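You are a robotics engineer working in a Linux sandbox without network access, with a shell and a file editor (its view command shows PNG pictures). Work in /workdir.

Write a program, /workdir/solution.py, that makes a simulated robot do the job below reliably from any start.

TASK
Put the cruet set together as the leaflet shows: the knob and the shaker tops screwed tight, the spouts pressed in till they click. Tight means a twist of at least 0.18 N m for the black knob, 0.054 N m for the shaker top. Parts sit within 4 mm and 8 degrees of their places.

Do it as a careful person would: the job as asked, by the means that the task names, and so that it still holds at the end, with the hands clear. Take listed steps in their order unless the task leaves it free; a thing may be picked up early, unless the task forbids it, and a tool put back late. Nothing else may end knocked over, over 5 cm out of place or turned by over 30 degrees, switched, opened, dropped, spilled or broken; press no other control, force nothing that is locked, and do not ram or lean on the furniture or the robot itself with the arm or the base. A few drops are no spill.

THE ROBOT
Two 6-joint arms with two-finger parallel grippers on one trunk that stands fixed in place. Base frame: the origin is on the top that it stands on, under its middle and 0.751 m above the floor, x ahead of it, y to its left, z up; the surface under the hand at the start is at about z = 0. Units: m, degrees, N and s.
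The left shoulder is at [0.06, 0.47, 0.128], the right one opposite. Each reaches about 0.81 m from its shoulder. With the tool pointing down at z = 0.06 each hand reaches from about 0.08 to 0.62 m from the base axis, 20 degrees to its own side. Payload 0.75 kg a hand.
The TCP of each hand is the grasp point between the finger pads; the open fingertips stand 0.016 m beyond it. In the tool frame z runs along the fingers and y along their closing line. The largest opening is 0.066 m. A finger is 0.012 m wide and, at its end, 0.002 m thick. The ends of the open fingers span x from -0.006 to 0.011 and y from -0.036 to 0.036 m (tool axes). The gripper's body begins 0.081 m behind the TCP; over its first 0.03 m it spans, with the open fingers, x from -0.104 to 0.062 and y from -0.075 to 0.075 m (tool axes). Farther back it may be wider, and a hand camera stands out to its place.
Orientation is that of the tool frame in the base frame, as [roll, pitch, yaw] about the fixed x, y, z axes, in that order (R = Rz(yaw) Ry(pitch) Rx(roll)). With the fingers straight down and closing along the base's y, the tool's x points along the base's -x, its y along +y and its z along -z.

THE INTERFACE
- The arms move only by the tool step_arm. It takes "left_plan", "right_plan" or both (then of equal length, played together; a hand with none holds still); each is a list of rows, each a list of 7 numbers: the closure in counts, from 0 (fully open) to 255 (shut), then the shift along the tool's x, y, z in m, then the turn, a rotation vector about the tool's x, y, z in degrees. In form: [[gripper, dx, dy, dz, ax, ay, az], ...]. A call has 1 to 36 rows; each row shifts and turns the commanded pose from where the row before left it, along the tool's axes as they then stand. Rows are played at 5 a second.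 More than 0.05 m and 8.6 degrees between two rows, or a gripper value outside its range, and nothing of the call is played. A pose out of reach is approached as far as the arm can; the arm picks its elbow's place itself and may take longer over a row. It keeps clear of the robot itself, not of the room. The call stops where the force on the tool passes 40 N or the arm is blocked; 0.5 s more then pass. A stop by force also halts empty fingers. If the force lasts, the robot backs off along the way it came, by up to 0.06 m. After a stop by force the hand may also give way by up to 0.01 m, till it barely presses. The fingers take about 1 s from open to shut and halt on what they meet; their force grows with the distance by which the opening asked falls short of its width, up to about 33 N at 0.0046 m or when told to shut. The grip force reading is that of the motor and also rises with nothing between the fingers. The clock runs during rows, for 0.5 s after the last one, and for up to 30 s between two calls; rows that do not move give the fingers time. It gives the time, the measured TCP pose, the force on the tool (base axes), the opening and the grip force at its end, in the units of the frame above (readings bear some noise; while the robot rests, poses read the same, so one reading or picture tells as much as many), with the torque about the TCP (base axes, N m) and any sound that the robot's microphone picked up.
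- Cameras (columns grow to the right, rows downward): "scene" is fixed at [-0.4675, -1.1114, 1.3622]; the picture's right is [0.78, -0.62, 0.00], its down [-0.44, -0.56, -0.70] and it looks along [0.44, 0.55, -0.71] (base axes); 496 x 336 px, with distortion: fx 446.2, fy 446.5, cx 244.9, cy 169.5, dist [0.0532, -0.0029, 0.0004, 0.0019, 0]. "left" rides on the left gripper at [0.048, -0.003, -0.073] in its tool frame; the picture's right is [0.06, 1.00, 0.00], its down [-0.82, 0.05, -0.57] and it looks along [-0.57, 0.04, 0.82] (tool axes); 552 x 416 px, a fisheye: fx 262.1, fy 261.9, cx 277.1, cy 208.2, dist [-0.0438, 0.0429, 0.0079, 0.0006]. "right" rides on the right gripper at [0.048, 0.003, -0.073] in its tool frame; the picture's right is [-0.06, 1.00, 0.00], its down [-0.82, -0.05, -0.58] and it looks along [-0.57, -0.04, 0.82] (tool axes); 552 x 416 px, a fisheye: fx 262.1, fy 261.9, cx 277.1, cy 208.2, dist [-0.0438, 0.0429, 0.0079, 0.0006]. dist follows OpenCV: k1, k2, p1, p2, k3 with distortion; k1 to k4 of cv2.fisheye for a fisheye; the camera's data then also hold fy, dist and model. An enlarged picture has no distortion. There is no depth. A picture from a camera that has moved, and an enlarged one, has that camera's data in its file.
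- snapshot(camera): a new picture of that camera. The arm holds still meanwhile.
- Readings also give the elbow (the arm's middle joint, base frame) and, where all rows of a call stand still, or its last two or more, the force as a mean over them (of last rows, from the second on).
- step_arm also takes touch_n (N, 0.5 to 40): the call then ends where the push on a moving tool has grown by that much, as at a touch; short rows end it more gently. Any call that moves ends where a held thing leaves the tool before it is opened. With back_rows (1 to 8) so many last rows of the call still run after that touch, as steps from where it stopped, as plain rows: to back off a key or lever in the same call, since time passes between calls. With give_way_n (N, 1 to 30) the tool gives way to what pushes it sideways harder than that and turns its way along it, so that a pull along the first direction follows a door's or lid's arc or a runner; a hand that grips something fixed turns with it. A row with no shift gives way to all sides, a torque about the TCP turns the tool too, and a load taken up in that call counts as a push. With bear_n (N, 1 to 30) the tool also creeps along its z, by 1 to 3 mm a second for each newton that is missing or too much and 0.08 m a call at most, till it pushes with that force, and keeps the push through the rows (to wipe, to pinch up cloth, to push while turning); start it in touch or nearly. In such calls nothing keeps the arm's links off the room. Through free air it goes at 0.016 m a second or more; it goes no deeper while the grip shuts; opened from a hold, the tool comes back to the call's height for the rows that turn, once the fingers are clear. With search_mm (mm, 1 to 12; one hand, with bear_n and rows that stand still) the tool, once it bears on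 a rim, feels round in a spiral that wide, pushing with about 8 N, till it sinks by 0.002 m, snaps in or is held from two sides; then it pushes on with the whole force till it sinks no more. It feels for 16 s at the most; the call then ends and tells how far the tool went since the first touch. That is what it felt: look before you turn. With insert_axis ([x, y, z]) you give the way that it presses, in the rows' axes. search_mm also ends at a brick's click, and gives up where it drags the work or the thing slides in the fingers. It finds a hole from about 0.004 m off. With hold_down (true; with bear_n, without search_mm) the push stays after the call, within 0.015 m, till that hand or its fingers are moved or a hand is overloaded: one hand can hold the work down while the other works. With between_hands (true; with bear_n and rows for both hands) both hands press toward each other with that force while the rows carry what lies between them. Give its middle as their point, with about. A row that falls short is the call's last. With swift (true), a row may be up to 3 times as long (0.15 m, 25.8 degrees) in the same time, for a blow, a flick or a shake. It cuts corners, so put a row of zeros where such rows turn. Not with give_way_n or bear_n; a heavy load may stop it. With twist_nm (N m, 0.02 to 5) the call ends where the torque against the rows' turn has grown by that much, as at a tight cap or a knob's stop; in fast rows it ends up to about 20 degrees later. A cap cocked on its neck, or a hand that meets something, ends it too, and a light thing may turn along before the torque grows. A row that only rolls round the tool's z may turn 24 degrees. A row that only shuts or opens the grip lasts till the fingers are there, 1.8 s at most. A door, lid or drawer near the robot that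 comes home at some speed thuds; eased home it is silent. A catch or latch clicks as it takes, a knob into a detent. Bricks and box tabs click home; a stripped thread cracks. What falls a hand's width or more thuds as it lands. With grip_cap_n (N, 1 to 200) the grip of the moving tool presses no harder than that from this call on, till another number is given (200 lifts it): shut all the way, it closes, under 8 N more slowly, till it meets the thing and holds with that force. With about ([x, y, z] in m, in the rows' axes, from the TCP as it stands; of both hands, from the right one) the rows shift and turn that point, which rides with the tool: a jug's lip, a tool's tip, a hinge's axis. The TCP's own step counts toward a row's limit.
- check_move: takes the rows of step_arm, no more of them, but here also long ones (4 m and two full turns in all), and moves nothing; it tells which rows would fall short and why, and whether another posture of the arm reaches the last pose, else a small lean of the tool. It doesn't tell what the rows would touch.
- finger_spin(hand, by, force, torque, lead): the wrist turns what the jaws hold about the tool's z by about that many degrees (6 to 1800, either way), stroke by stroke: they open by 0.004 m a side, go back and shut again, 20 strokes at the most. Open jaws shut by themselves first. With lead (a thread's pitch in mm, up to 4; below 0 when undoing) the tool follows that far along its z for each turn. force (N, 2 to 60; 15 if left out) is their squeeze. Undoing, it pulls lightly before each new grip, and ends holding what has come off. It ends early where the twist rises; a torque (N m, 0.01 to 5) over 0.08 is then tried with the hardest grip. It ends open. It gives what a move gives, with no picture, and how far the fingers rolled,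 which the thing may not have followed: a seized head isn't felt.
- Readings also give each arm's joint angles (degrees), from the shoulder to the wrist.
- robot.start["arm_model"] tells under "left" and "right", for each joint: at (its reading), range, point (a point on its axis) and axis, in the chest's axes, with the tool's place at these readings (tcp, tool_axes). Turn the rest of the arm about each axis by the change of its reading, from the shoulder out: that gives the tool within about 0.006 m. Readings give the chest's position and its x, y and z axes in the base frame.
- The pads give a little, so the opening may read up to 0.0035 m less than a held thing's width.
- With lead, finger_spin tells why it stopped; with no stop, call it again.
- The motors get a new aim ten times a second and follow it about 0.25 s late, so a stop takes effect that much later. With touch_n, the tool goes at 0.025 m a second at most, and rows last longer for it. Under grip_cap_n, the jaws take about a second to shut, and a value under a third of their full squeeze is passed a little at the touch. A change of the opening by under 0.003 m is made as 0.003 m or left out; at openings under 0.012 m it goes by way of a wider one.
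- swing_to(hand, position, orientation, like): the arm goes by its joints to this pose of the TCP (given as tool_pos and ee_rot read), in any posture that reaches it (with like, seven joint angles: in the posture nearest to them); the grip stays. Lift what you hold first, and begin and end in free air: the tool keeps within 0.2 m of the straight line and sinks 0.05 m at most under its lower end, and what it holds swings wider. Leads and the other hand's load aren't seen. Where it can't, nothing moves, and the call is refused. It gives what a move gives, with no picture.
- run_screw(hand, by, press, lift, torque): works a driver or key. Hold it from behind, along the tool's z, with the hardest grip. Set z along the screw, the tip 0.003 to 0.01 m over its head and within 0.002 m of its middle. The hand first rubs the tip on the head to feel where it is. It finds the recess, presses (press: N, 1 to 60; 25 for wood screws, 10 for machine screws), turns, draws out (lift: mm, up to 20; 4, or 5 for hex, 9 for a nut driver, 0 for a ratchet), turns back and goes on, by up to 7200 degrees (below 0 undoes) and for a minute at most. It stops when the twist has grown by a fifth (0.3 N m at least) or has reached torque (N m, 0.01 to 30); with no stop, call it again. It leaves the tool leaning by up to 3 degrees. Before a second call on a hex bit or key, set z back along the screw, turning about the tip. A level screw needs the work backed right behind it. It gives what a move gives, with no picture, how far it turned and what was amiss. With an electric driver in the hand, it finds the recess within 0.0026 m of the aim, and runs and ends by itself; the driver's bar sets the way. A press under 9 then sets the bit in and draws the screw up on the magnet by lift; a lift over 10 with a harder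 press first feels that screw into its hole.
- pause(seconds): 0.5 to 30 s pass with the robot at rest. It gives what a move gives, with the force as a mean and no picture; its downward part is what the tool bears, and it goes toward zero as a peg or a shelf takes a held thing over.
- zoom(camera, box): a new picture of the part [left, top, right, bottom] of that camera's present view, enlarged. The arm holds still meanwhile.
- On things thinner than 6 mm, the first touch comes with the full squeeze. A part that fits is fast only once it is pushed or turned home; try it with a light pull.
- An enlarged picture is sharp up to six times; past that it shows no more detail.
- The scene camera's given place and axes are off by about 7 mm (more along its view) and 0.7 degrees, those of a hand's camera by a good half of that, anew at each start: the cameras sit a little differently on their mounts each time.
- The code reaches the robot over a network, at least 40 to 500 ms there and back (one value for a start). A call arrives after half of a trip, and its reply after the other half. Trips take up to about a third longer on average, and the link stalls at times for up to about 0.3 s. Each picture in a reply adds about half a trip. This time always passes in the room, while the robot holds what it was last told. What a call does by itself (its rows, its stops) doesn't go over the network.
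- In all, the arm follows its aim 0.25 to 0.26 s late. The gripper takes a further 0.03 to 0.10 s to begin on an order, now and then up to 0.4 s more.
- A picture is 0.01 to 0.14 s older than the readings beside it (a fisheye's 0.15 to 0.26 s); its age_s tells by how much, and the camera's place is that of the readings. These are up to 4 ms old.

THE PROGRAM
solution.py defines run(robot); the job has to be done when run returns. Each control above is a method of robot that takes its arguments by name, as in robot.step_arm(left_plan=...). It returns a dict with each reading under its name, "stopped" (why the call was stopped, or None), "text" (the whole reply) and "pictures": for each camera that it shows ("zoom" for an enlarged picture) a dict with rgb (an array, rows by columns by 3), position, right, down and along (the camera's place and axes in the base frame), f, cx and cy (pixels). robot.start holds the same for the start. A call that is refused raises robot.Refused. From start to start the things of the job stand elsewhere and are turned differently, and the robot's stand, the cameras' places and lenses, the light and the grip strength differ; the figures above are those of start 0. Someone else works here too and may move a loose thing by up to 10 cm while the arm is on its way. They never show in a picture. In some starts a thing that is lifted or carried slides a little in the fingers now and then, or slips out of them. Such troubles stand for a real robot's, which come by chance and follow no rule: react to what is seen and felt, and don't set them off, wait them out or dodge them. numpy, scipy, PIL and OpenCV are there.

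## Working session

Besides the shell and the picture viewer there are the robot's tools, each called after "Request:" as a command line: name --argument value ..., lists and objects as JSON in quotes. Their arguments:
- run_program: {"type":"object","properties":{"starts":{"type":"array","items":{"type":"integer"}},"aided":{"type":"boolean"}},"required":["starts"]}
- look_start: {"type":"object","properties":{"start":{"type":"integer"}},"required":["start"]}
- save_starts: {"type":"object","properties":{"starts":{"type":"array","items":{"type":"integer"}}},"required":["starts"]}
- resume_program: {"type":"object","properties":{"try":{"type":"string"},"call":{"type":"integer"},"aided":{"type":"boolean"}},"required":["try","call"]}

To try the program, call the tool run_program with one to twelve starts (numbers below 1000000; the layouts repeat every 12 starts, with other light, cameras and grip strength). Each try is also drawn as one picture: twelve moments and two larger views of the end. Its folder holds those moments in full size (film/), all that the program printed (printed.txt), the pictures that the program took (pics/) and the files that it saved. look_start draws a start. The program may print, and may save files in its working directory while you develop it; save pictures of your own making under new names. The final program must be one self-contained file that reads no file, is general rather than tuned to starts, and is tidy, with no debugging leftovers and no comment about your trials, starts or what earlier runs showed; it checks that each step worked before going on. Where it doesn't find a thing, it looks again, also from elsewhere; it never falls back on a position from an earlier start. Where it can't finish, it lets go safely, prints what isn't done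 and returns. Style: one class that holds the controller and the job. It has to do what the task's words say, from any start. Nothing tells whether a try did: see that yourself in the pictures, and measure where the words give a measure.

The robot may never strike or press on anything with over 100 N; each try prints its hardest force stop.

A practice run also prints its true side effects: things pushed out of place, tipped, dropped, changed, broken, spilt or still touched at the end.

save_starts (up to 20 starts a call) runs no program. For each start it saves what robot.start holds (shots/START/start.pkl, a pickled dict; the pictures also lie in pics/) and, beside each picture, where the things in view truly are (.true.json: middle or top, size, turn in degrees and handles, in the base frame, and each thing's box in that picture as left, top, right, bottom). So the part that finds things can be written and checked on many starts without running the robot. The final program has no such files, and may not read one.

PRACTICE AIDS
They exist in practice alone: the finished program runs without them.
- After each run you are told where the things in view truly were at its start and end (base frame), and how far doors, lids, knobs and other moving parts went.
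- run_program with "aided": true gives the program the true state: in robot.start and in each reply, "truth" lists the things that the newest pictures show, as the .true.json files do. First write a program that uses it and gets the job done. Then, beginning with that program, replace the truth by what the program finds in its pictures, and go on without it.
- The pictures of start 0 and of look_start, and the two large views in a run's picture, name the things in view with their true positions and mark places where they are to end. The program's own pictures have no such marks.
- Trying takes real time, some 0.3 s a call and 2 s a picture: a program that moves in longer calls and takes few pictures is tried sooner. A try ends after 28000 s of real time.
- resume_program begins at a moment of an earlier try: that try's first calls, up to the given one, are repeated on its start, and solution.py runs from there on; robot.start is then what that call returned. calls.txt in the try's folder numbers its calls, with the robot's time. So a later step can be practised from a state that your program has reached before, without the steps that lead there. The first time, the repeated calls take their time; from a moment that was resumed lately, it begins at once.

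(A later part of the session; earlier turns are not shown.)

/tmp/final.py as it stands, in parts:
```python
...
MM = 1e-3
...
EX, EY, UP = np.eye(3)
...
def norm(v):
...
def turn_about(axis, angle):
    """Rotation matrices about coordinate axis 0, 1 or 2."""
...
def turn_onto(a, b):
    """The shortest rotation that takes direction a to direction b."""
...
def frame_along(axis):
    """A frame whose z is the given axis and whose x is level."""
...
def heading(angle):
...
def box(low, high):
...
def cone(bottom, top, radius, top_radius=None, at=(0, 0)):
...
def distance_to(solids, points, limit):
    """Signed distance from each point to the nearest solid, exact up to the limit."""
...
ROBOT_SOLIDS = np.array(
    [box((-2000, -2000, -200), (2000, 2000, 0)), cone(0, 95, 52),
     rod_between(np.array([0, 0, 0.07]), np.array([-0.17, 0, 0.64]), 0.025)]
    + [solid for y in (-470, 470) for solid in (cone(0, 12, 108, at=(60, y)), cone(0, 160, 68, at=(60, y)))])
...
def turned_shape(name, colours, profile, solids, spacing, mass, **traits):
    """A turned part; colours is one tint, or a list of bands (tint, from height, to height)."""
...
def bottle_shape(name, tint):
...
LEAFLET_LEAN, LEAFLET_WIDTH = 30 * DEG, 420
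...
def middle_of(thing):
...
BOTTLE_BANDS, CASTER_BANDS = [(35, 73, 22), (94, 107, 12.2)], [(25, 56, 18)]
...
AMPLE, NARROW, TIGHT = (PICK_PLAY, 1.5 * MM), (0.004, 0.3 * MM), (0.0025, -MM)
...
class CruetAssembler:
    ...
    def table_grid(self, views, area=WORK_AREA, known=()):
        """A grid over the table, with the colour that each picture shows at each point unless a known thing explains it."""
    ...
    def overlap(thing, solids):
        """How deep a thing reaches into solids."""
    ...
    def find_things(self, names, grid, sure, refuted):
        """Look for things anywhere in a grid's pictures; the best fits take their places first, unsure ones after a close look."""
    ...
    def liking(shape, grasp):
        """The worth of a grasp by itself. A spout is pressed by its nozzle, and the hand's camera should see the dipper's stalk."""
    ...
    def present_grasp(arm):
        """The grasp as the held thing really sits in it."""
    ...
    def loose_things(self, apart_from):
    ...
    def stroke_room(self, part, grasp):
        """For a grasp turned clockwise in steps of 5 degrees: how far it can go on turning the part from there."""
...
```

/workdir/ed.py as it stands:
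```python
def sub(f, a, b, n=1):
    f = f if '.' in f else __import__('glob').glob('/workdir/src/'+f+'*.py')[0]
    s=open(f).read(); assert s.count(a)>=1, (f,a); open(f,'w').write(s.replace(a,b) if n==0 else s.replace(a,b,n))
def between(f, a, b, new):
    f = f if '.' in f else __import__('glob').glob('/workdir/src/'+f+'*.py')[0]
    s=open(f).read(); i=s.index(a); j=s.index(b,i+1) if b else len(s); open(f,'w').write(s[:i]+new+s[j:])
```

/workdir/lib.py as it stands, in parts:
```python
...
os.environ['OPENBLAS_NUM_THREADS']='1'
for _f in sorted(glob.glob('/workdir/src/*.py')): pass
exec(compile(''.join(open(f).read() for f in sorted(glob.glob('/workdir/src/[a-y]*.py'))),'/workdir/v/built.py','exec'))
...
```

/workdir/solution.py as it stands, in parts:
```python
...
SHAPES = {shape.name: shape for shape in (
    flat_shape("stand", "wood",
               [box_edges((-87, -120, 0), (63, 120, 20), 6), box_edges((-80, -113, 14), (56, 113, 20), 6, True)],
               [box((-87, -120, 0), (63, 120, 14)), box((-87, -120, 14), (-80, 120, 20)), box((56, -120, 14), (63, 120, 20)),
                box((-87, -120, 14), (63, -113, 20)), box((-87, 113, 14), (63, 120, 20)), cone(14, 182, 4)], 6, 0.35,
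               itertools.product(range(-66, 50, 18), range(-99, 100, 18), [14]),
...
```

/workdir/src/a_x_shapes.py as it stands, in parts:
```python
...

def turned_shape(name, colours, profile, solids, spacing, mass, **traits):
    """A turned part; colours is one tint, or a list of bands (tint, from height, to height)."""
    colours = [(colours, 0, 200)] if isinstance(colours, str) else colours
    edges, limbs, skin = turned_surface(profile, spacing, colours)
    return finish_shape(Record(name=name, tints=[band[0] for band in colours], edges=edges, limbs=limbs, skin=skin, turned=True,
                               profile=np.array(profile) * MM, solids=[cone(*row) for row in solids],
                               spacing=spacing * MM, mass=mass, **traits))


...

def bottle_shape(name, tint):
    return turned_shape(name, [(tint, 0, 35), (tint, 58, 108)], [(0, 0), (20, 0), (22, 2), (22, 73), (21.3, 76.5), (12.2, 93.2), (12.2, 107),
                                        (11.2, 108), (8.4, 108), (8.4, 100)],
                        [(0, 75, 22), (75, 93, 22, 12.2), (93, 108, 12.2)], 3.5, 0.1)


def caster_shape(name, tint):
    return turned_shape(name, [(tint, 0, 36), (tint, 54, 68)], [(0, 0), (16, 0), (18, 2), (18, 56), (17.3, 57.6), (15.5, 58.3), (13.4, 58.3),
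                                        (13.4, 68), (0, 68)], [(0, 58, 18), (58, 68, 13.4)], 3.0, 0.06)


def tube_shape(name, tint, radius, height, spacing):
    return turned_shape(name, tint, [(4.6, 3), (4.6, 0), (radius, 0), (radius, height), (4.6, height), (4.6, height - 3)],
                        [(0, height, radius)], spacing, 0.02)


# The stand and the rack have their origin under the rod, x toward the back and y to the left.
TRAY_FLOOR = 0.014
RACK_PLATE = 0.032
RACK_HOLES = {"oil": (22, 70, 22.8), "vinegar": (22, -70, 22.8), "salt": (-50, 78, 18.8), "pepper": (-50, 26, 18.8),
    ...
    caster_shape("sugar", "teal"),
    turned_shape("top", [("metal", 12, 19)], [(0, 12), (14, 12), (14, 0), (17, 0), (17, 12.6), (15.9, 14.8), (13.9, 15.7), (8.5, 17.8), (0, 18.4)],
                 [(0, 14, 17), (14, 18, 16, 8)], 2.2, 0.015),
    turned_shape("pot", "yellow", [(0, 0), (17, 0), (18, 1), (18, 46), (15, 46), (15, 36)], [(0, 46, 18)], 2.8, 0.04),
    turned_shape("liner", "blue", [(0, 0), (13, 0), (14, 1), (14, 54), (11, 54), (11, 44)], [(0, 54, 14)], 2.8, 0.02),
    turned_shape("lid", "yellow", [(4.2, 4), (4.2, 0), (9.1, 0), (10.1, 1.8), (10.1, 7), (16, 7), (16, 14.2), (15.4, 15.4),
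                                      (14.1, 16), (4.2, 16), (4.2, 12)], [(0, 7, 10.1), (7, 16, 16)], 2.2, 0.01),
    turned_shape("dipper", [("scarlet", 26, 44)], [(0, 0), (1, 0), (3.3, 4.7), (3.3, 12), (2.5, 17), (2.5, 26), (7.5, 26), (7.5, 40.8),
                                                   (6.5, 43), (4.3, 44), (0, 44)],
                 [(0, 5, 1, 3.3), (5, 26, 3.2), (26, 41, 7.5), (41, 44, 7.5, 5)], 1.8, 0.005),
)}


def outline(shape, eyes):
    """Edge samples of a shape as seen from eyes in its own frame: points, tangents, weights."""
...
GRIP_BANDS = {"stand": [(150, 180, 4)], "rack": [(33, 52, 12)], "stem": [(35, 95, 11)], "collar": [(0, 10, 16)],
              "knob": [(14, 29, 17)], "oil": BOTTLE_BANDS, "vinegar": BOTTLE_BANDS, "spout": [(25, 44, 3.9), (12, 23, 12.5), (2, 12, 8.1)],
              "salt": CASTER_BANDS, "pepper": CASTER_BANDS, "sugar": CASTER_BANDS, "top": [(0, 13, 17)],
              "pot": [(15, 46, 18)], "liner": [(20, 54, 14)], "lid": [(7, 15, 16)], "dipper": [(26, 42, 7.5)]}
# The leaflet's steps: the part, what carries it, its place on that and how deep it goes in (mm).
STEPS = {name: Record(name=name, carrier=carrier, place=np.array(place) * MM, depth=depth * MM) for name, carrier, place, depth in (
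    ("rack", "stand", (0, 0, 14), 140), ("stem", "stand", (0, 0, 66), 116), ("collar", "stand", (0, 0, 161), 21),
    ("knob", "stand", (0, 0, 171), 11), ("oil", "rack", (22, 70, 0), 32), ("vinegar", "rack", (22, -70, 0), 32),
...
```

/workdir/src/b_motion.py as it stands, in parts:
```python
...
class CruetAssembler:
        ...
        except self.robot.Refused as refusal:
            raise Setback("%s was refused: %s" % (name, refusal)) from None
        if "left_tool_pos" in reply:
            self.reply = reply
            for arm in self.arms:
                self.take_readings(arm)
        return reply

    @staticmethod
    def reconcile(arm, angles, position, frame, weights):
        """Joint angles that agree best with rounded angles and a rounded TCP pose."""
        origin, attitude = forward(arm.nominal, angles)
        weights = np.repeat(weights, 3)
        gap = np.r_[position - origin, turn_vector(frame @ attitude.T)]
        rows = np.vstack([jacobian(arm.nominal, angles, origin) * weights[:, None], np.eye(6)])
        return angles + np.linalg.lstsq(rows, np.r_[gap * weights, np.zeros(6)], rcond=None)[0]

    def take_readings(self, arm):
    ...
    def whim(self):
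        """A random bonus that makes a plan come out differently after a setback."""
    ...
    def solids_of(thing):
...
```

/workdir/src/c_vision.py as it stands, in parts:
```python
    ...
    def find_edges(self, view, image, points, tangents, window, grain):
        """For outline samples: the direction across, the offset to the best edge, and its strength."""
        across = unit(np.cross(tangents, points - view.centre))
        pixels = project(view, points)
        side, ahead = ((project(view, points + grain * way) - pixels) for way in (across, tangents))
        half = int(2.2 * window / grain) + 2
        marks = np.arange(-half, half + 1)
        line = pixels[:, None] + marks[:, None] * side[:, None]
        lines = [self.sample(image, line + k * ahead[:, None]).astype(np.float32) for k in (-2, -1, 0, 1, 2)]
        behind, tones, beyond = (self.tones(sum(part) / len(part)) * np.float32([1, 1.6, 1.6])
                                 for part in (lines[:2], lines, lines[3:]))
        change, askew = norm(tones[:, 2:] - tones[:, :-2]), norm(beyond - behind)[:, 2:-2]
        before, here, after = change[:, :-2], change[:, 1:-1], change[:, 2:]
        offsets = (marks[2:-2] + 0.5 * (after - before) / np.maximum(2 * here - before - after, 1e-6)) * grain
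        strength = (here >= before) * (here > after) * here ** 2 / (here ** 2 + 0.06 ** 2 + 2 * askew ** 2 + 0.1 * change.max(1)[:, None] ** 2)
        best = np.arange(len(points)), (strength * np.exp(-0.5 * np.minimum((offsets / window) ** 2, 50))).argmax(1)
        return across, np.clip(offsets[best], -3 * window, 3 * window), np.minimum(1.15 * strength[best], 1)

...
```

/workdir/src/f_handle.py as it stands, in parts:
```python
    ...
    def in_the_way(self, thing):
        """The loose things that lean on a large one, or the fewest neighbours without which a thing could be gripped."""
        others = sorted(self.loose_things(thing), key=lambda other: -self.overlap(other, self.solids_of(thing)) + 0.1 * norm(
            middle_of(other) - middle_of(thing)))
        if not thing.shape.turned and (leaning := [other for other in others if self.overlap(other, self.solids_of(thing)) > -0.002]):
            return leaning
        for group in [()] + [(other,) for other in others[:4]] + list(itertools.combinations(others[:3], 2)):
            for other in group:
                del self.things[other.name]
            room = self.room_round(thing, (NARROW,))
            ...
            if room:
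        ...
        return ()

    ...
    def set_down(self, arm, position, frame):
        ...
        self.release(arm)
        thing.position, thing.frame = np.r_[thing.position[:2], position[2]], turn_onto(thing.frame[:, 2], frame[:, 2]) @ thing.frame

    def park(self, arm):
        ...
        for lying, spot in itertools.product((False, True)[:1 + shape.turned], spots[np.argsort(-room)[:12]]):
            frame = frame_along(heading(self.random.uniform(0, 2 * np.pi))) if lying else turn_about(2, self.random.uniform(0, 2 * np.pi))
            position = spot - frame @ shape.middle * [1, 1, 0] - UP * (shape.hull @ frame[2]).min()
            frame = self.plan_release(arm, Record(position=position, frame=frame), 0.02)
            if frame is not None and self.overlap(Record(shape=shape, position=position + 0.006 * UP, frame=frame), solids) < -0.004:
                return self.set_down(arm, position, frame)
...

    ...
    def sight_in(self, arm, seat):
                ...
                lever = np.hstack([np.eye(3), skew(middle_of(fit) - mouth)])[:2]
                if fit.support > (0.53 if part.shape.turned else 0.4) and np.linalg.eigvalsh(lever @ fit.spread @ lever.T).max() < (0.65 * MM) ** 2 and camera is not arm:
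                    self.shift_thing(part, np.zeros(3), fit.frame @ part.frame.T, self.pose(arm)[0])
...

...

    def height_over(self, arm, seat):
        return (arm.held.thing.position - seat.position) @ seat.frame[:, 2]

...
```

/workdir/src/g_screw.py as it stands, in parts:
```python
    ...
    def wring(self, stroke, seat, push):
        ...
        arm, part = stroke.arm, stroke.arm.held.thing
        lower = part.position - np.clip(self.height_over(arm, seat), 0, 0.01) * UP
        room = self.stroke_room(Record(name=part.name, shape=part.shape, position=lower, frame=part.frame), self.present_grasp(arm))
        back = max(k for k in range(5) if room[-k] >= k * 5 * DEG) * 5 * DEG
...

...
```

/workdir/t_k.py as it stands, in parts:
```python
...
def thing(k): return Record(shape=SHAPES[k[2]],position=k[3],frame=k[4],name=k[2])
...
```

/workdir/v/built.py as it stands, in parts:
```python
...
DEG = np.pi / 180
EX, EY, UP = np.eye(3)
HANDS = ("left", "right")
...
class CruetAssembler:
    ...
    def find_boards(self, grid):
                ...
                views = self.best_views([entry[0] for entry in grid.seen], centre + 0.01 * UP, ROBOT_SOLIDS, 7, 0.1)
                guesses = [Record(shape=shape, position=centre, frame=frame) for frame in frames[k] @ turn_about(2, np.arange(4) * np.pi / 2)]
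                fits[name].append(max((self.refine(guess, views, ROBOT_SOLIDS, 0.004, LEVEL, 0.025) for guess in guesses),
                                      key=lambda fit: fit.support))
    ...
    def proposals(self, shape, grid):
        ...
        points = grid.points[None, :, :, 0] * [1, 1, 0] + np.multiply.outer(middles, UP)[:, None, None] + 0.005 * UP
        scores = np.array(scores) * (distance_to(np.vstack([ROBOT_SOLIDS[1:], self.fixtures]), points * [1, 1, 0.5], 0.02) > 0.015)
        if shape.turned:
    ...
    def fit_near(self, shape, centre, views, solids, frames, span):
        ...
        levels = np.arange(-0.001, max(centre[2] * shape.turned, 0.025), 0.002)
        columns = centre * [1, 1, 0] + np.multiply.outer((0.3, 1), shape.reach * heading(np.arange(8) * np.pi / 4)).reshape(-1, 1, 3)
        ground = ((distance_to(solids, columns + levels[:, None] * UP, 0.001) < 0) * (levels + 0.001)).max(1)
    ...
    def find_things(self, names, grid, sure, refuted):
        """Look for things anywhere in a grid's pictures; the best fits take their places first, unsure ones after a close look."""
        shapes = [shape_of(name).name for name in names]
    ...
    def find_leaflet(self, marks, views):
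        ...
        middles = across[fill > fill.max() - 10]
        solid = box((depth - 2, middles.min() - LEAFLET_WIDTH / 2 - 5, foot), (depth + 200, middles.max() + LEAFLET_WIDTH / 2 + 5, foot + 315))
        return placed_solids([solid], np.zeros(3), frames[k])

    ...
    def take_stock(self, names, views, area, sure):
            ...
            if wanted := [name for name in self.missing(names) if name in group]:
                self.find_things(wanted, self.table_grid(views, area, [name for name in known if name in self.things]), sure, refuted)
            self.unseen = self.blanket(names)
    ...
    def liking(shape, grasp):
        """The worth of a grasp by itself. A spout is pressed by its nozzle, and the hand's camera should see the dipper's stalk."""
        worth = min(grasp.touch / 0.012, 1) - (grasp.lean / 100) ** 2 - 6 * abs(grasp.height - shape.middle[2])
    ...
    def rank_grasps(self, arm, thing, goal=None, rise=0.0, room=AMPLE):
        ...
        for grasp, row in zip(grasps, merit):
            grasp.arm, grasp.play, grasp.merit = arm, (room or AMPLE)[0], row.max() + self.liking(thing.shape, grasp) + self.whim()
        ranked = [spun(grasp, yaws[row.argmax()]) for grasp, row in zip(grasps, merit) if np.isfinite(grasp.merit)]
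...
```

```bash
cd /workdir && grep -n '"table"\|traits\|\.profile' src/*.py dev.py | cut -c1-140; python3 - <<'E'
from ed import *
sub('a_h','EX, EY, UP = np.eye(3)','AHEAD, _, UP = np.eye(3)')
import re,glob
for f in glob.glob('src/*.py'):
    s=open(f).read(); open(f,'w').write(re.sub(r'\bEX\b','AHEAD',s))
sub('a_x','TRAY_FLOOR = 0.014\n','')
sub('a_x','spacing, mass, **traits):','spacing, mass):')
sub('a_x','''                               profile=np.array(profile) * MM, solids=[cone(*row) for row in solids],
                               spacing=spacing * MM, mass=mass, **traits))''','''                               solids=[cone(*row) for row in solids], spacing=spacing * MM, mass=mass))''')
between('a_x','def bottle_shape','def tube_shape','''def bottle_shape(name, tint):
    profile = [(0, 0), (20, 0), (22, 2), (22, 73), (21.3, 76.5), (12.2, 93.2), (12.2, 107), (11.2, 108), (8.4, 108), (8.4, 100)]
    return turned_shape(name, [(tint, 0, 35), (tint, 58, 108)], profile, [(0, 75, 22), (75, 93, 22, 12.2), (93, 108, 12.2)], 3.5, 0.1)


def caster_shape(name, tint):
    profile = [(0, 0), (16, 0), (18, 2), (18, 56), (17.3, 57.6), (15.5, 58.3), (13.4, 58.3), (13.4, 68), (0, 68)]
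    return turned_shape(name, [(tint, 0, 36), (tint, 54, 68)], profile, [(0, 58, 18), (58, 68, 13.4)], 3.0, 0.06)


''')
sub('a_x','''    return turned_shape(name, [(tint, 0, 35), (tint, 58, 108)], profile, [(0, 75, 22), (75, 93, 22, 12.2), (93, 108, 12.2)], 3.5, 0.1)''','''    solids = [(0, 75, 22), (75, 93, 22, 12.2), (93, 108, 12.2)]
    return turned_shape(name, [(tint, 0, 35), (tint, 58, 108)], profile, solids, 3.5, 0.1)''')
sub('a_x','''[("metal", 12, 19)], [(0, 12),''','''[("metal", 12, 19)],
                 [(0, 12),''')
between('a_x','    turned_shape("lid"',')}\n','''    turned_shape("lid", "yellow",
                 [(4.2, 4), (4.2, 0), (9.1, 0), (10.1, 1.8), (10.1, 7), (16, 7), (16, 14.2), (15.4, 15.4), (14.1, 16),
                  (4.2, 16), (4.2, 12)],
                 [(0, 7, 10.1), (7, 16, 16)], 2.2, 0.01),
    turned_shape("dipper", [("scarlet", 26, 44)],
                 [(0, 0), (1, 0), (3.3, 4.7), (3.3, 12), (2.5, 17), (2.5, 26), (7.5, 26), (7.5, 40.8), (6.5, 43),
                  (4.3, 44), (0, 44)],
                 [(0, 5, 1, 3.3), (5, 26, 3.2), (26, 41, 7.5), (41, 44, 7.5, 5)], 1.8, 0.005),
''')
sub('a_x','''"vinegar": BOTTLE_BANDS, "spout": [(25, 44, 3.9), (12, 23, 12.5), (2, 12, 8.1)],''','''"vinegar": BOTTLE_BANDS,
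              "spout": [(25, 44, 3.9), (12, 23, 12.5), (2, 12, 8.1)],''')
sub('a_x','''depth=depth * MM) for name, carrier, place, depth in (''','''depth=depth * MM)
         for name, carrier, place, depth in (''')
sub('c_v','''        strength = (here >= before) * (here > after) * here ** 2 / (here ** 2 + 0.06 ** 2 + 2 * askew ** 2 + 0.1 * change.max(1)[:, None] ** 2)''','''        clutter = 0.06 ** 2 + 2 * askew ** 2 + 0.1 * change.max(1)[:, None] ** 2
        strength = (here >= before) * (here > after) * here ** 2 / (here ** 2 + clutter)''')
sub('c_w','''                guesses = [Record(shape=shape, position=centre, frame=frame) for frame in frames[k] @ turn_about(2, np.arange(4) * np.pi / 2)]''','''                guesses = [Record(shape=shape, position=centre, frame=frame)
                           for frame in frames[k] @ turn_about(2, np.arange(4) * np.pi / 2)]''')
sub('c_w','''        scores = np.array(scores) * (distance_to(np.vstack([ROBOT_SOLIDS[1:], self.fixtures]), points * [1, 1, 0.5], 0.02) > 0.015)''','''        fixed = np.vstack([ROBOT_SOLIDS[1:], self.fixtures])
        scores = np.array(scores) * (distance_to(fixed, points * [1, 1, 0.5], 0.02) > 0.015)''')
sub('c_w','''        columns = centre * [1, 1, 0] + np.multiply.outer((0.3, 1), shape.reach * heading(np.arange(8) * np.pi / 4)).reshape(-1, 1, 3)''','''        around = np.multiply.outer((0.3, 1), shape.reach * heading(np.arange(8) * np.pi / 4))
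        columns = centre * [1, 1, 0] + around.reshape(-1, 1, 3)''')
sub('c_w','''"""Look for things anywhere in a grid's pictures; the best fits take their places first, unsure ones after a close look."""''','''"""Look for things in a grid's pictures; the best fits take their places first, unsure ones after a close look."""''')
sub('c_w','''        solid = box((depth - 2, middles.min() - LEAFLET_WIDTH / 2 - 5, foot), (depth + 200, middles.max() + LEAFLET_WIDTH / 2 + 5, foot + 315))''','''        solid = box((depth - 2, middles.min() - LEAFLET_WIDTH / 2 - 5, foot),
                    (depth + 200, middles.max() + LEAFLET_WIDTH / 2 + 5, foot + 315))''')
sub('d_s','''                self.find_things(wanted, self.table_grid(views, area, [name for name in known if name in self.things]), sure, refuted)''','''                known = [name for name in known if name in self.things]
                self.find_things(wanted, self.table_grid(views, area, known), sure, refuted)''')
sub('e_g','''"""The worth of a grasp by itself. A spout is pressed by its nozzle, and the hand's camera should see the dipper's stalk."""''','''"""The worth of a grasp by itself. A spout is pressed by its nozzle, and the camera should see the dipper's stalk."""''')
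sub('e_g','''            grasp.arm, grasp.play, grasp.merit = arm, (room or AMPLE)[0], row.max() + self.liking(thing.shape, grasp) + self.whim()''','''            grasp.arm, grasp.play = arm, (room or AMPLE)[0]
            grasp.merit = row.max() + self.liking(thing.shape, grasp) + self.whim()''')
sub('f_h','''        others = sorted(self.loose_things(thing), key=lambda other: -self.overlap(other, self.solids_of(thing)) + 0.1 * norm(
            middle_of(other) - middle_of(thing)))
        if not thing.shape.turned and (leaning := [other for other in others if self.overlap(other, self.solids_of(thing)) > -0.002]):''','''        solids, middle = self.solids_of(thing), middle_of(thing)
        others = self.loose_things(thing)
        others.sort(key=lambda other: 0.1 * norm(middle_of(other) - middle) - self.overlap(other, solids))
        if not thing.shape.turned and (leaning := [other for other in others if self.overlap(other, solids) > -0.002]):''')
sub('f_h','''        thing.position, thing.frame = np.r_[thing.position[:2], position[2]], turn_onto(thing.frame[:, 2], frame[:, 2]) @ thing.frame''','''        thing.position = np.r_[thing.position[:2], position[2]]
        thing.frame = turn_onto(thing.frame[:, 2], frame[:, 2]) @ thing.frame''')
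sub('f_h','''            frame = frame_along(heading(self.random.uniform(0, 2 * np.pi))) if lying else turn_about(2, self.random.uniform(0, 2 * np.pi))''','''            yaw = self.random.uniform(0, 2 * np.pi)
            frame = frame_along(heading(yaw)) if lying else turn_about(2, yaw)''')
sub('f_h','''            if frame is not None and self.overlap(Record(shape=shape, position=position + 0.006 * UP, frame=frame), solids) < -0.004:''','''            raised = Record(shape=shape, position=position + 0.006 * UP, frame=frame)
            if frame is not None and self.overlap(raised, solids) < -0.004:''')
sub('f_h','''                if fit.support > (0.53 if part.shape.turned else 0.4) and np.linalg.eigvalsh(lever @ fit.spread @ lever.T).max() < (0.65 * MM) ** 2 and camera is not arm:''','''                exact = np.linalg.eigvalsh(lever @ fit.spread @ lever.T).max() < (0.65 * MM) ** 2
                if exact and camera is not arm and fit.support > (0.53 if part.shape.turned else 0.4):''')
sub('g_s','''        lower = part.position - np.clip(self.height_over(arm, seat), 0, 0.01) * UP
        room = self.stroke_room(Record(name=part.name, shape=part.shape, position=lower, frame=part.frame), self.present_grasp(arm))''','''        way = np.clip(self.height_over(arm, seat), 0, 0.01) * UP
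        deeper = Record(name=part.name, shape=part.shape, position=part.position - way, frame=part.frame)
        room = self.stroke_room(deeper, self.present_grasp(arm))''')
sub('f_h','''    def height_over(self, arm, seat):''','''    @staticmethod
    def height_over(arm, seat):''')
E
sed -n 274,288p src/b_motion.py; sed -n 241,249p src/c_vision.py
```

```text
src/a_x_shapes.py:89:def turned_shape(name, colours, profile, solids, spacing, mass, **traits):
src/a_x_shapes.py:95:                               spacing=spacing * MM, mass=mass, **traits))
src/a_x_shapes.py:222:    "board": (-0.12, 0.07, -0.17, 0.28, 0.05, 0.09), "table": (-1.28, 0.33, -0.18, 0.27, 0.13, 0.13)}.items()}
src/c_vision.py:24:        return own / (own + likeness("table") + likeness("board") * (tint != "board") + 0.07)
    def level_routes(self, arm, start, goal, plain):
        """Corners of ways between two postures on which the hand only turns about the vertical: plain ones, or random detours."""
        (origin, attitude), (position, frame) = forward(arm, start), forward(arm, goal)
        change = frame @ attitude.T
        yaw, share = np.arctan2(change[1, 0] - change[0, 1], change[0, 0] + change[1, 1]), np.linspace(0, 1, 16)
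        tilts = turn(share[:, None] * turn_vector(turn_about(2, -yaw) @ change))
        detours = np.zeros((1, 3)) if plain else self.random.normal(0, (0.04, 0.04, 0.6), (10, 3))
        for up, way, (x, y, delay) in itertools.product((0, 0.02, 0.04, 0.07, 0.11), (yaw, yaw - np.sign(yaw) * 2 * np.pi), detours):
            points = origin + share[:, None] * (position - origin) + np.sin(np.pi * share)[:, None] * [x, y, 0]
            points[:, 2] = points[:, 2].max() + up
            corners, slack = inverse(arm, points, turn_about(2, share ** np.exp(delay) * way) @ tilts @ attitude)
            corners = [start, *corners, goal]
            if slack.min() > -3 * DEG and abs(np.diff(corners, axis=0)).max() < 70 * DEG:
                yield corners

                sight.shift = sight.shift - sight.follows @ step
            moved += step
            middle, frame = middle + step[:3], turn(step[3:]) @ frame
            position = middle - frame @ shape.middle
        tally = np.array([sight.tally for sight in sights], float).reshape(-1, 3)
        return Record(shape=shape, position=position, frame=frame, spread=np.linalg.inv(information), tally=tally,
                      shifts=[(sight.shift, sight.slack) for sight in sights], support=tally[:, 0].sum() / (tally[:, 1].sum() + 3),
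                      sightings=(tally[:, 1] / (tally[:, 2] + 1e-9)).sum())
```

```bash
cd /workdir && python3 - <<'E'
from ed import *
sub('b_m','''        for up, way, (x, y, delay) in itertools.product((0, 0.02, 0.04, 0.07, 0.11), (yaw, yaw - np.sign(yaw) * 2 * np.pi), detours):''','''        ways_round = (yaw, yaw - np.sign(yaw) * 2 * np.pi)
        for up, way, (x, y, delay) in itertools.product((0, 0.02, 0.04, 0.07, 0.11), ways_round, detours):''')
sub('c_v','''                      shifts=[(sight.shift, sight.slack) for sight in sights], support=tally[:, 0].sum() / (tally[:, 1].sum() + 3),''','''                      shifts=[(sight.shift, sight.slack) for sight in sights],
                      support=tally[:, 0].sum() / (tally[:, 1].sum() + 3),''')
E
cat src/*.py > solution.py; rm -f resume.txt; python3 lint.py solution.py; cat src_bak7/*.py > /tmp/old.py; python3 - <<'E'
import importlib.util,numpy as np
def L(p):
    s=importlib.util.spec_from_file_location('m',p); m=importlib.util.module_from_spec(s); s.loader.exec_module(m); return m
a,b=L('/tmp/old.py'),L('/workdir/solution.py')
print(all(np.array_equal(getattr(a.SHAPES[k],f),getattr(b.SHAPES[k],f)) for k in a.SHAPES for f in vars(b.SHAPES[k])), a.GRIP_BANDS==b.GRIP_BANDS, list(a.STEPS)==list(b.STEPS))
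E
rm -rf src_bak8; cp -r src src_bak8; head -5 dry.py; df -h /workdir | tail -1
```

```text
unused top ['run', '_']
Setback unused methods []
CruetAssembler unused methods ['__init__']
attrs never read []
long lines []
True True True
from lib import *
class Dry(CruetAssembler):
    """kinematic stand-in: no robot, no pictures"""
    def sync(self, arm):
        if arm.held:
/dev/vda        252G   11G   71G  13% /
```

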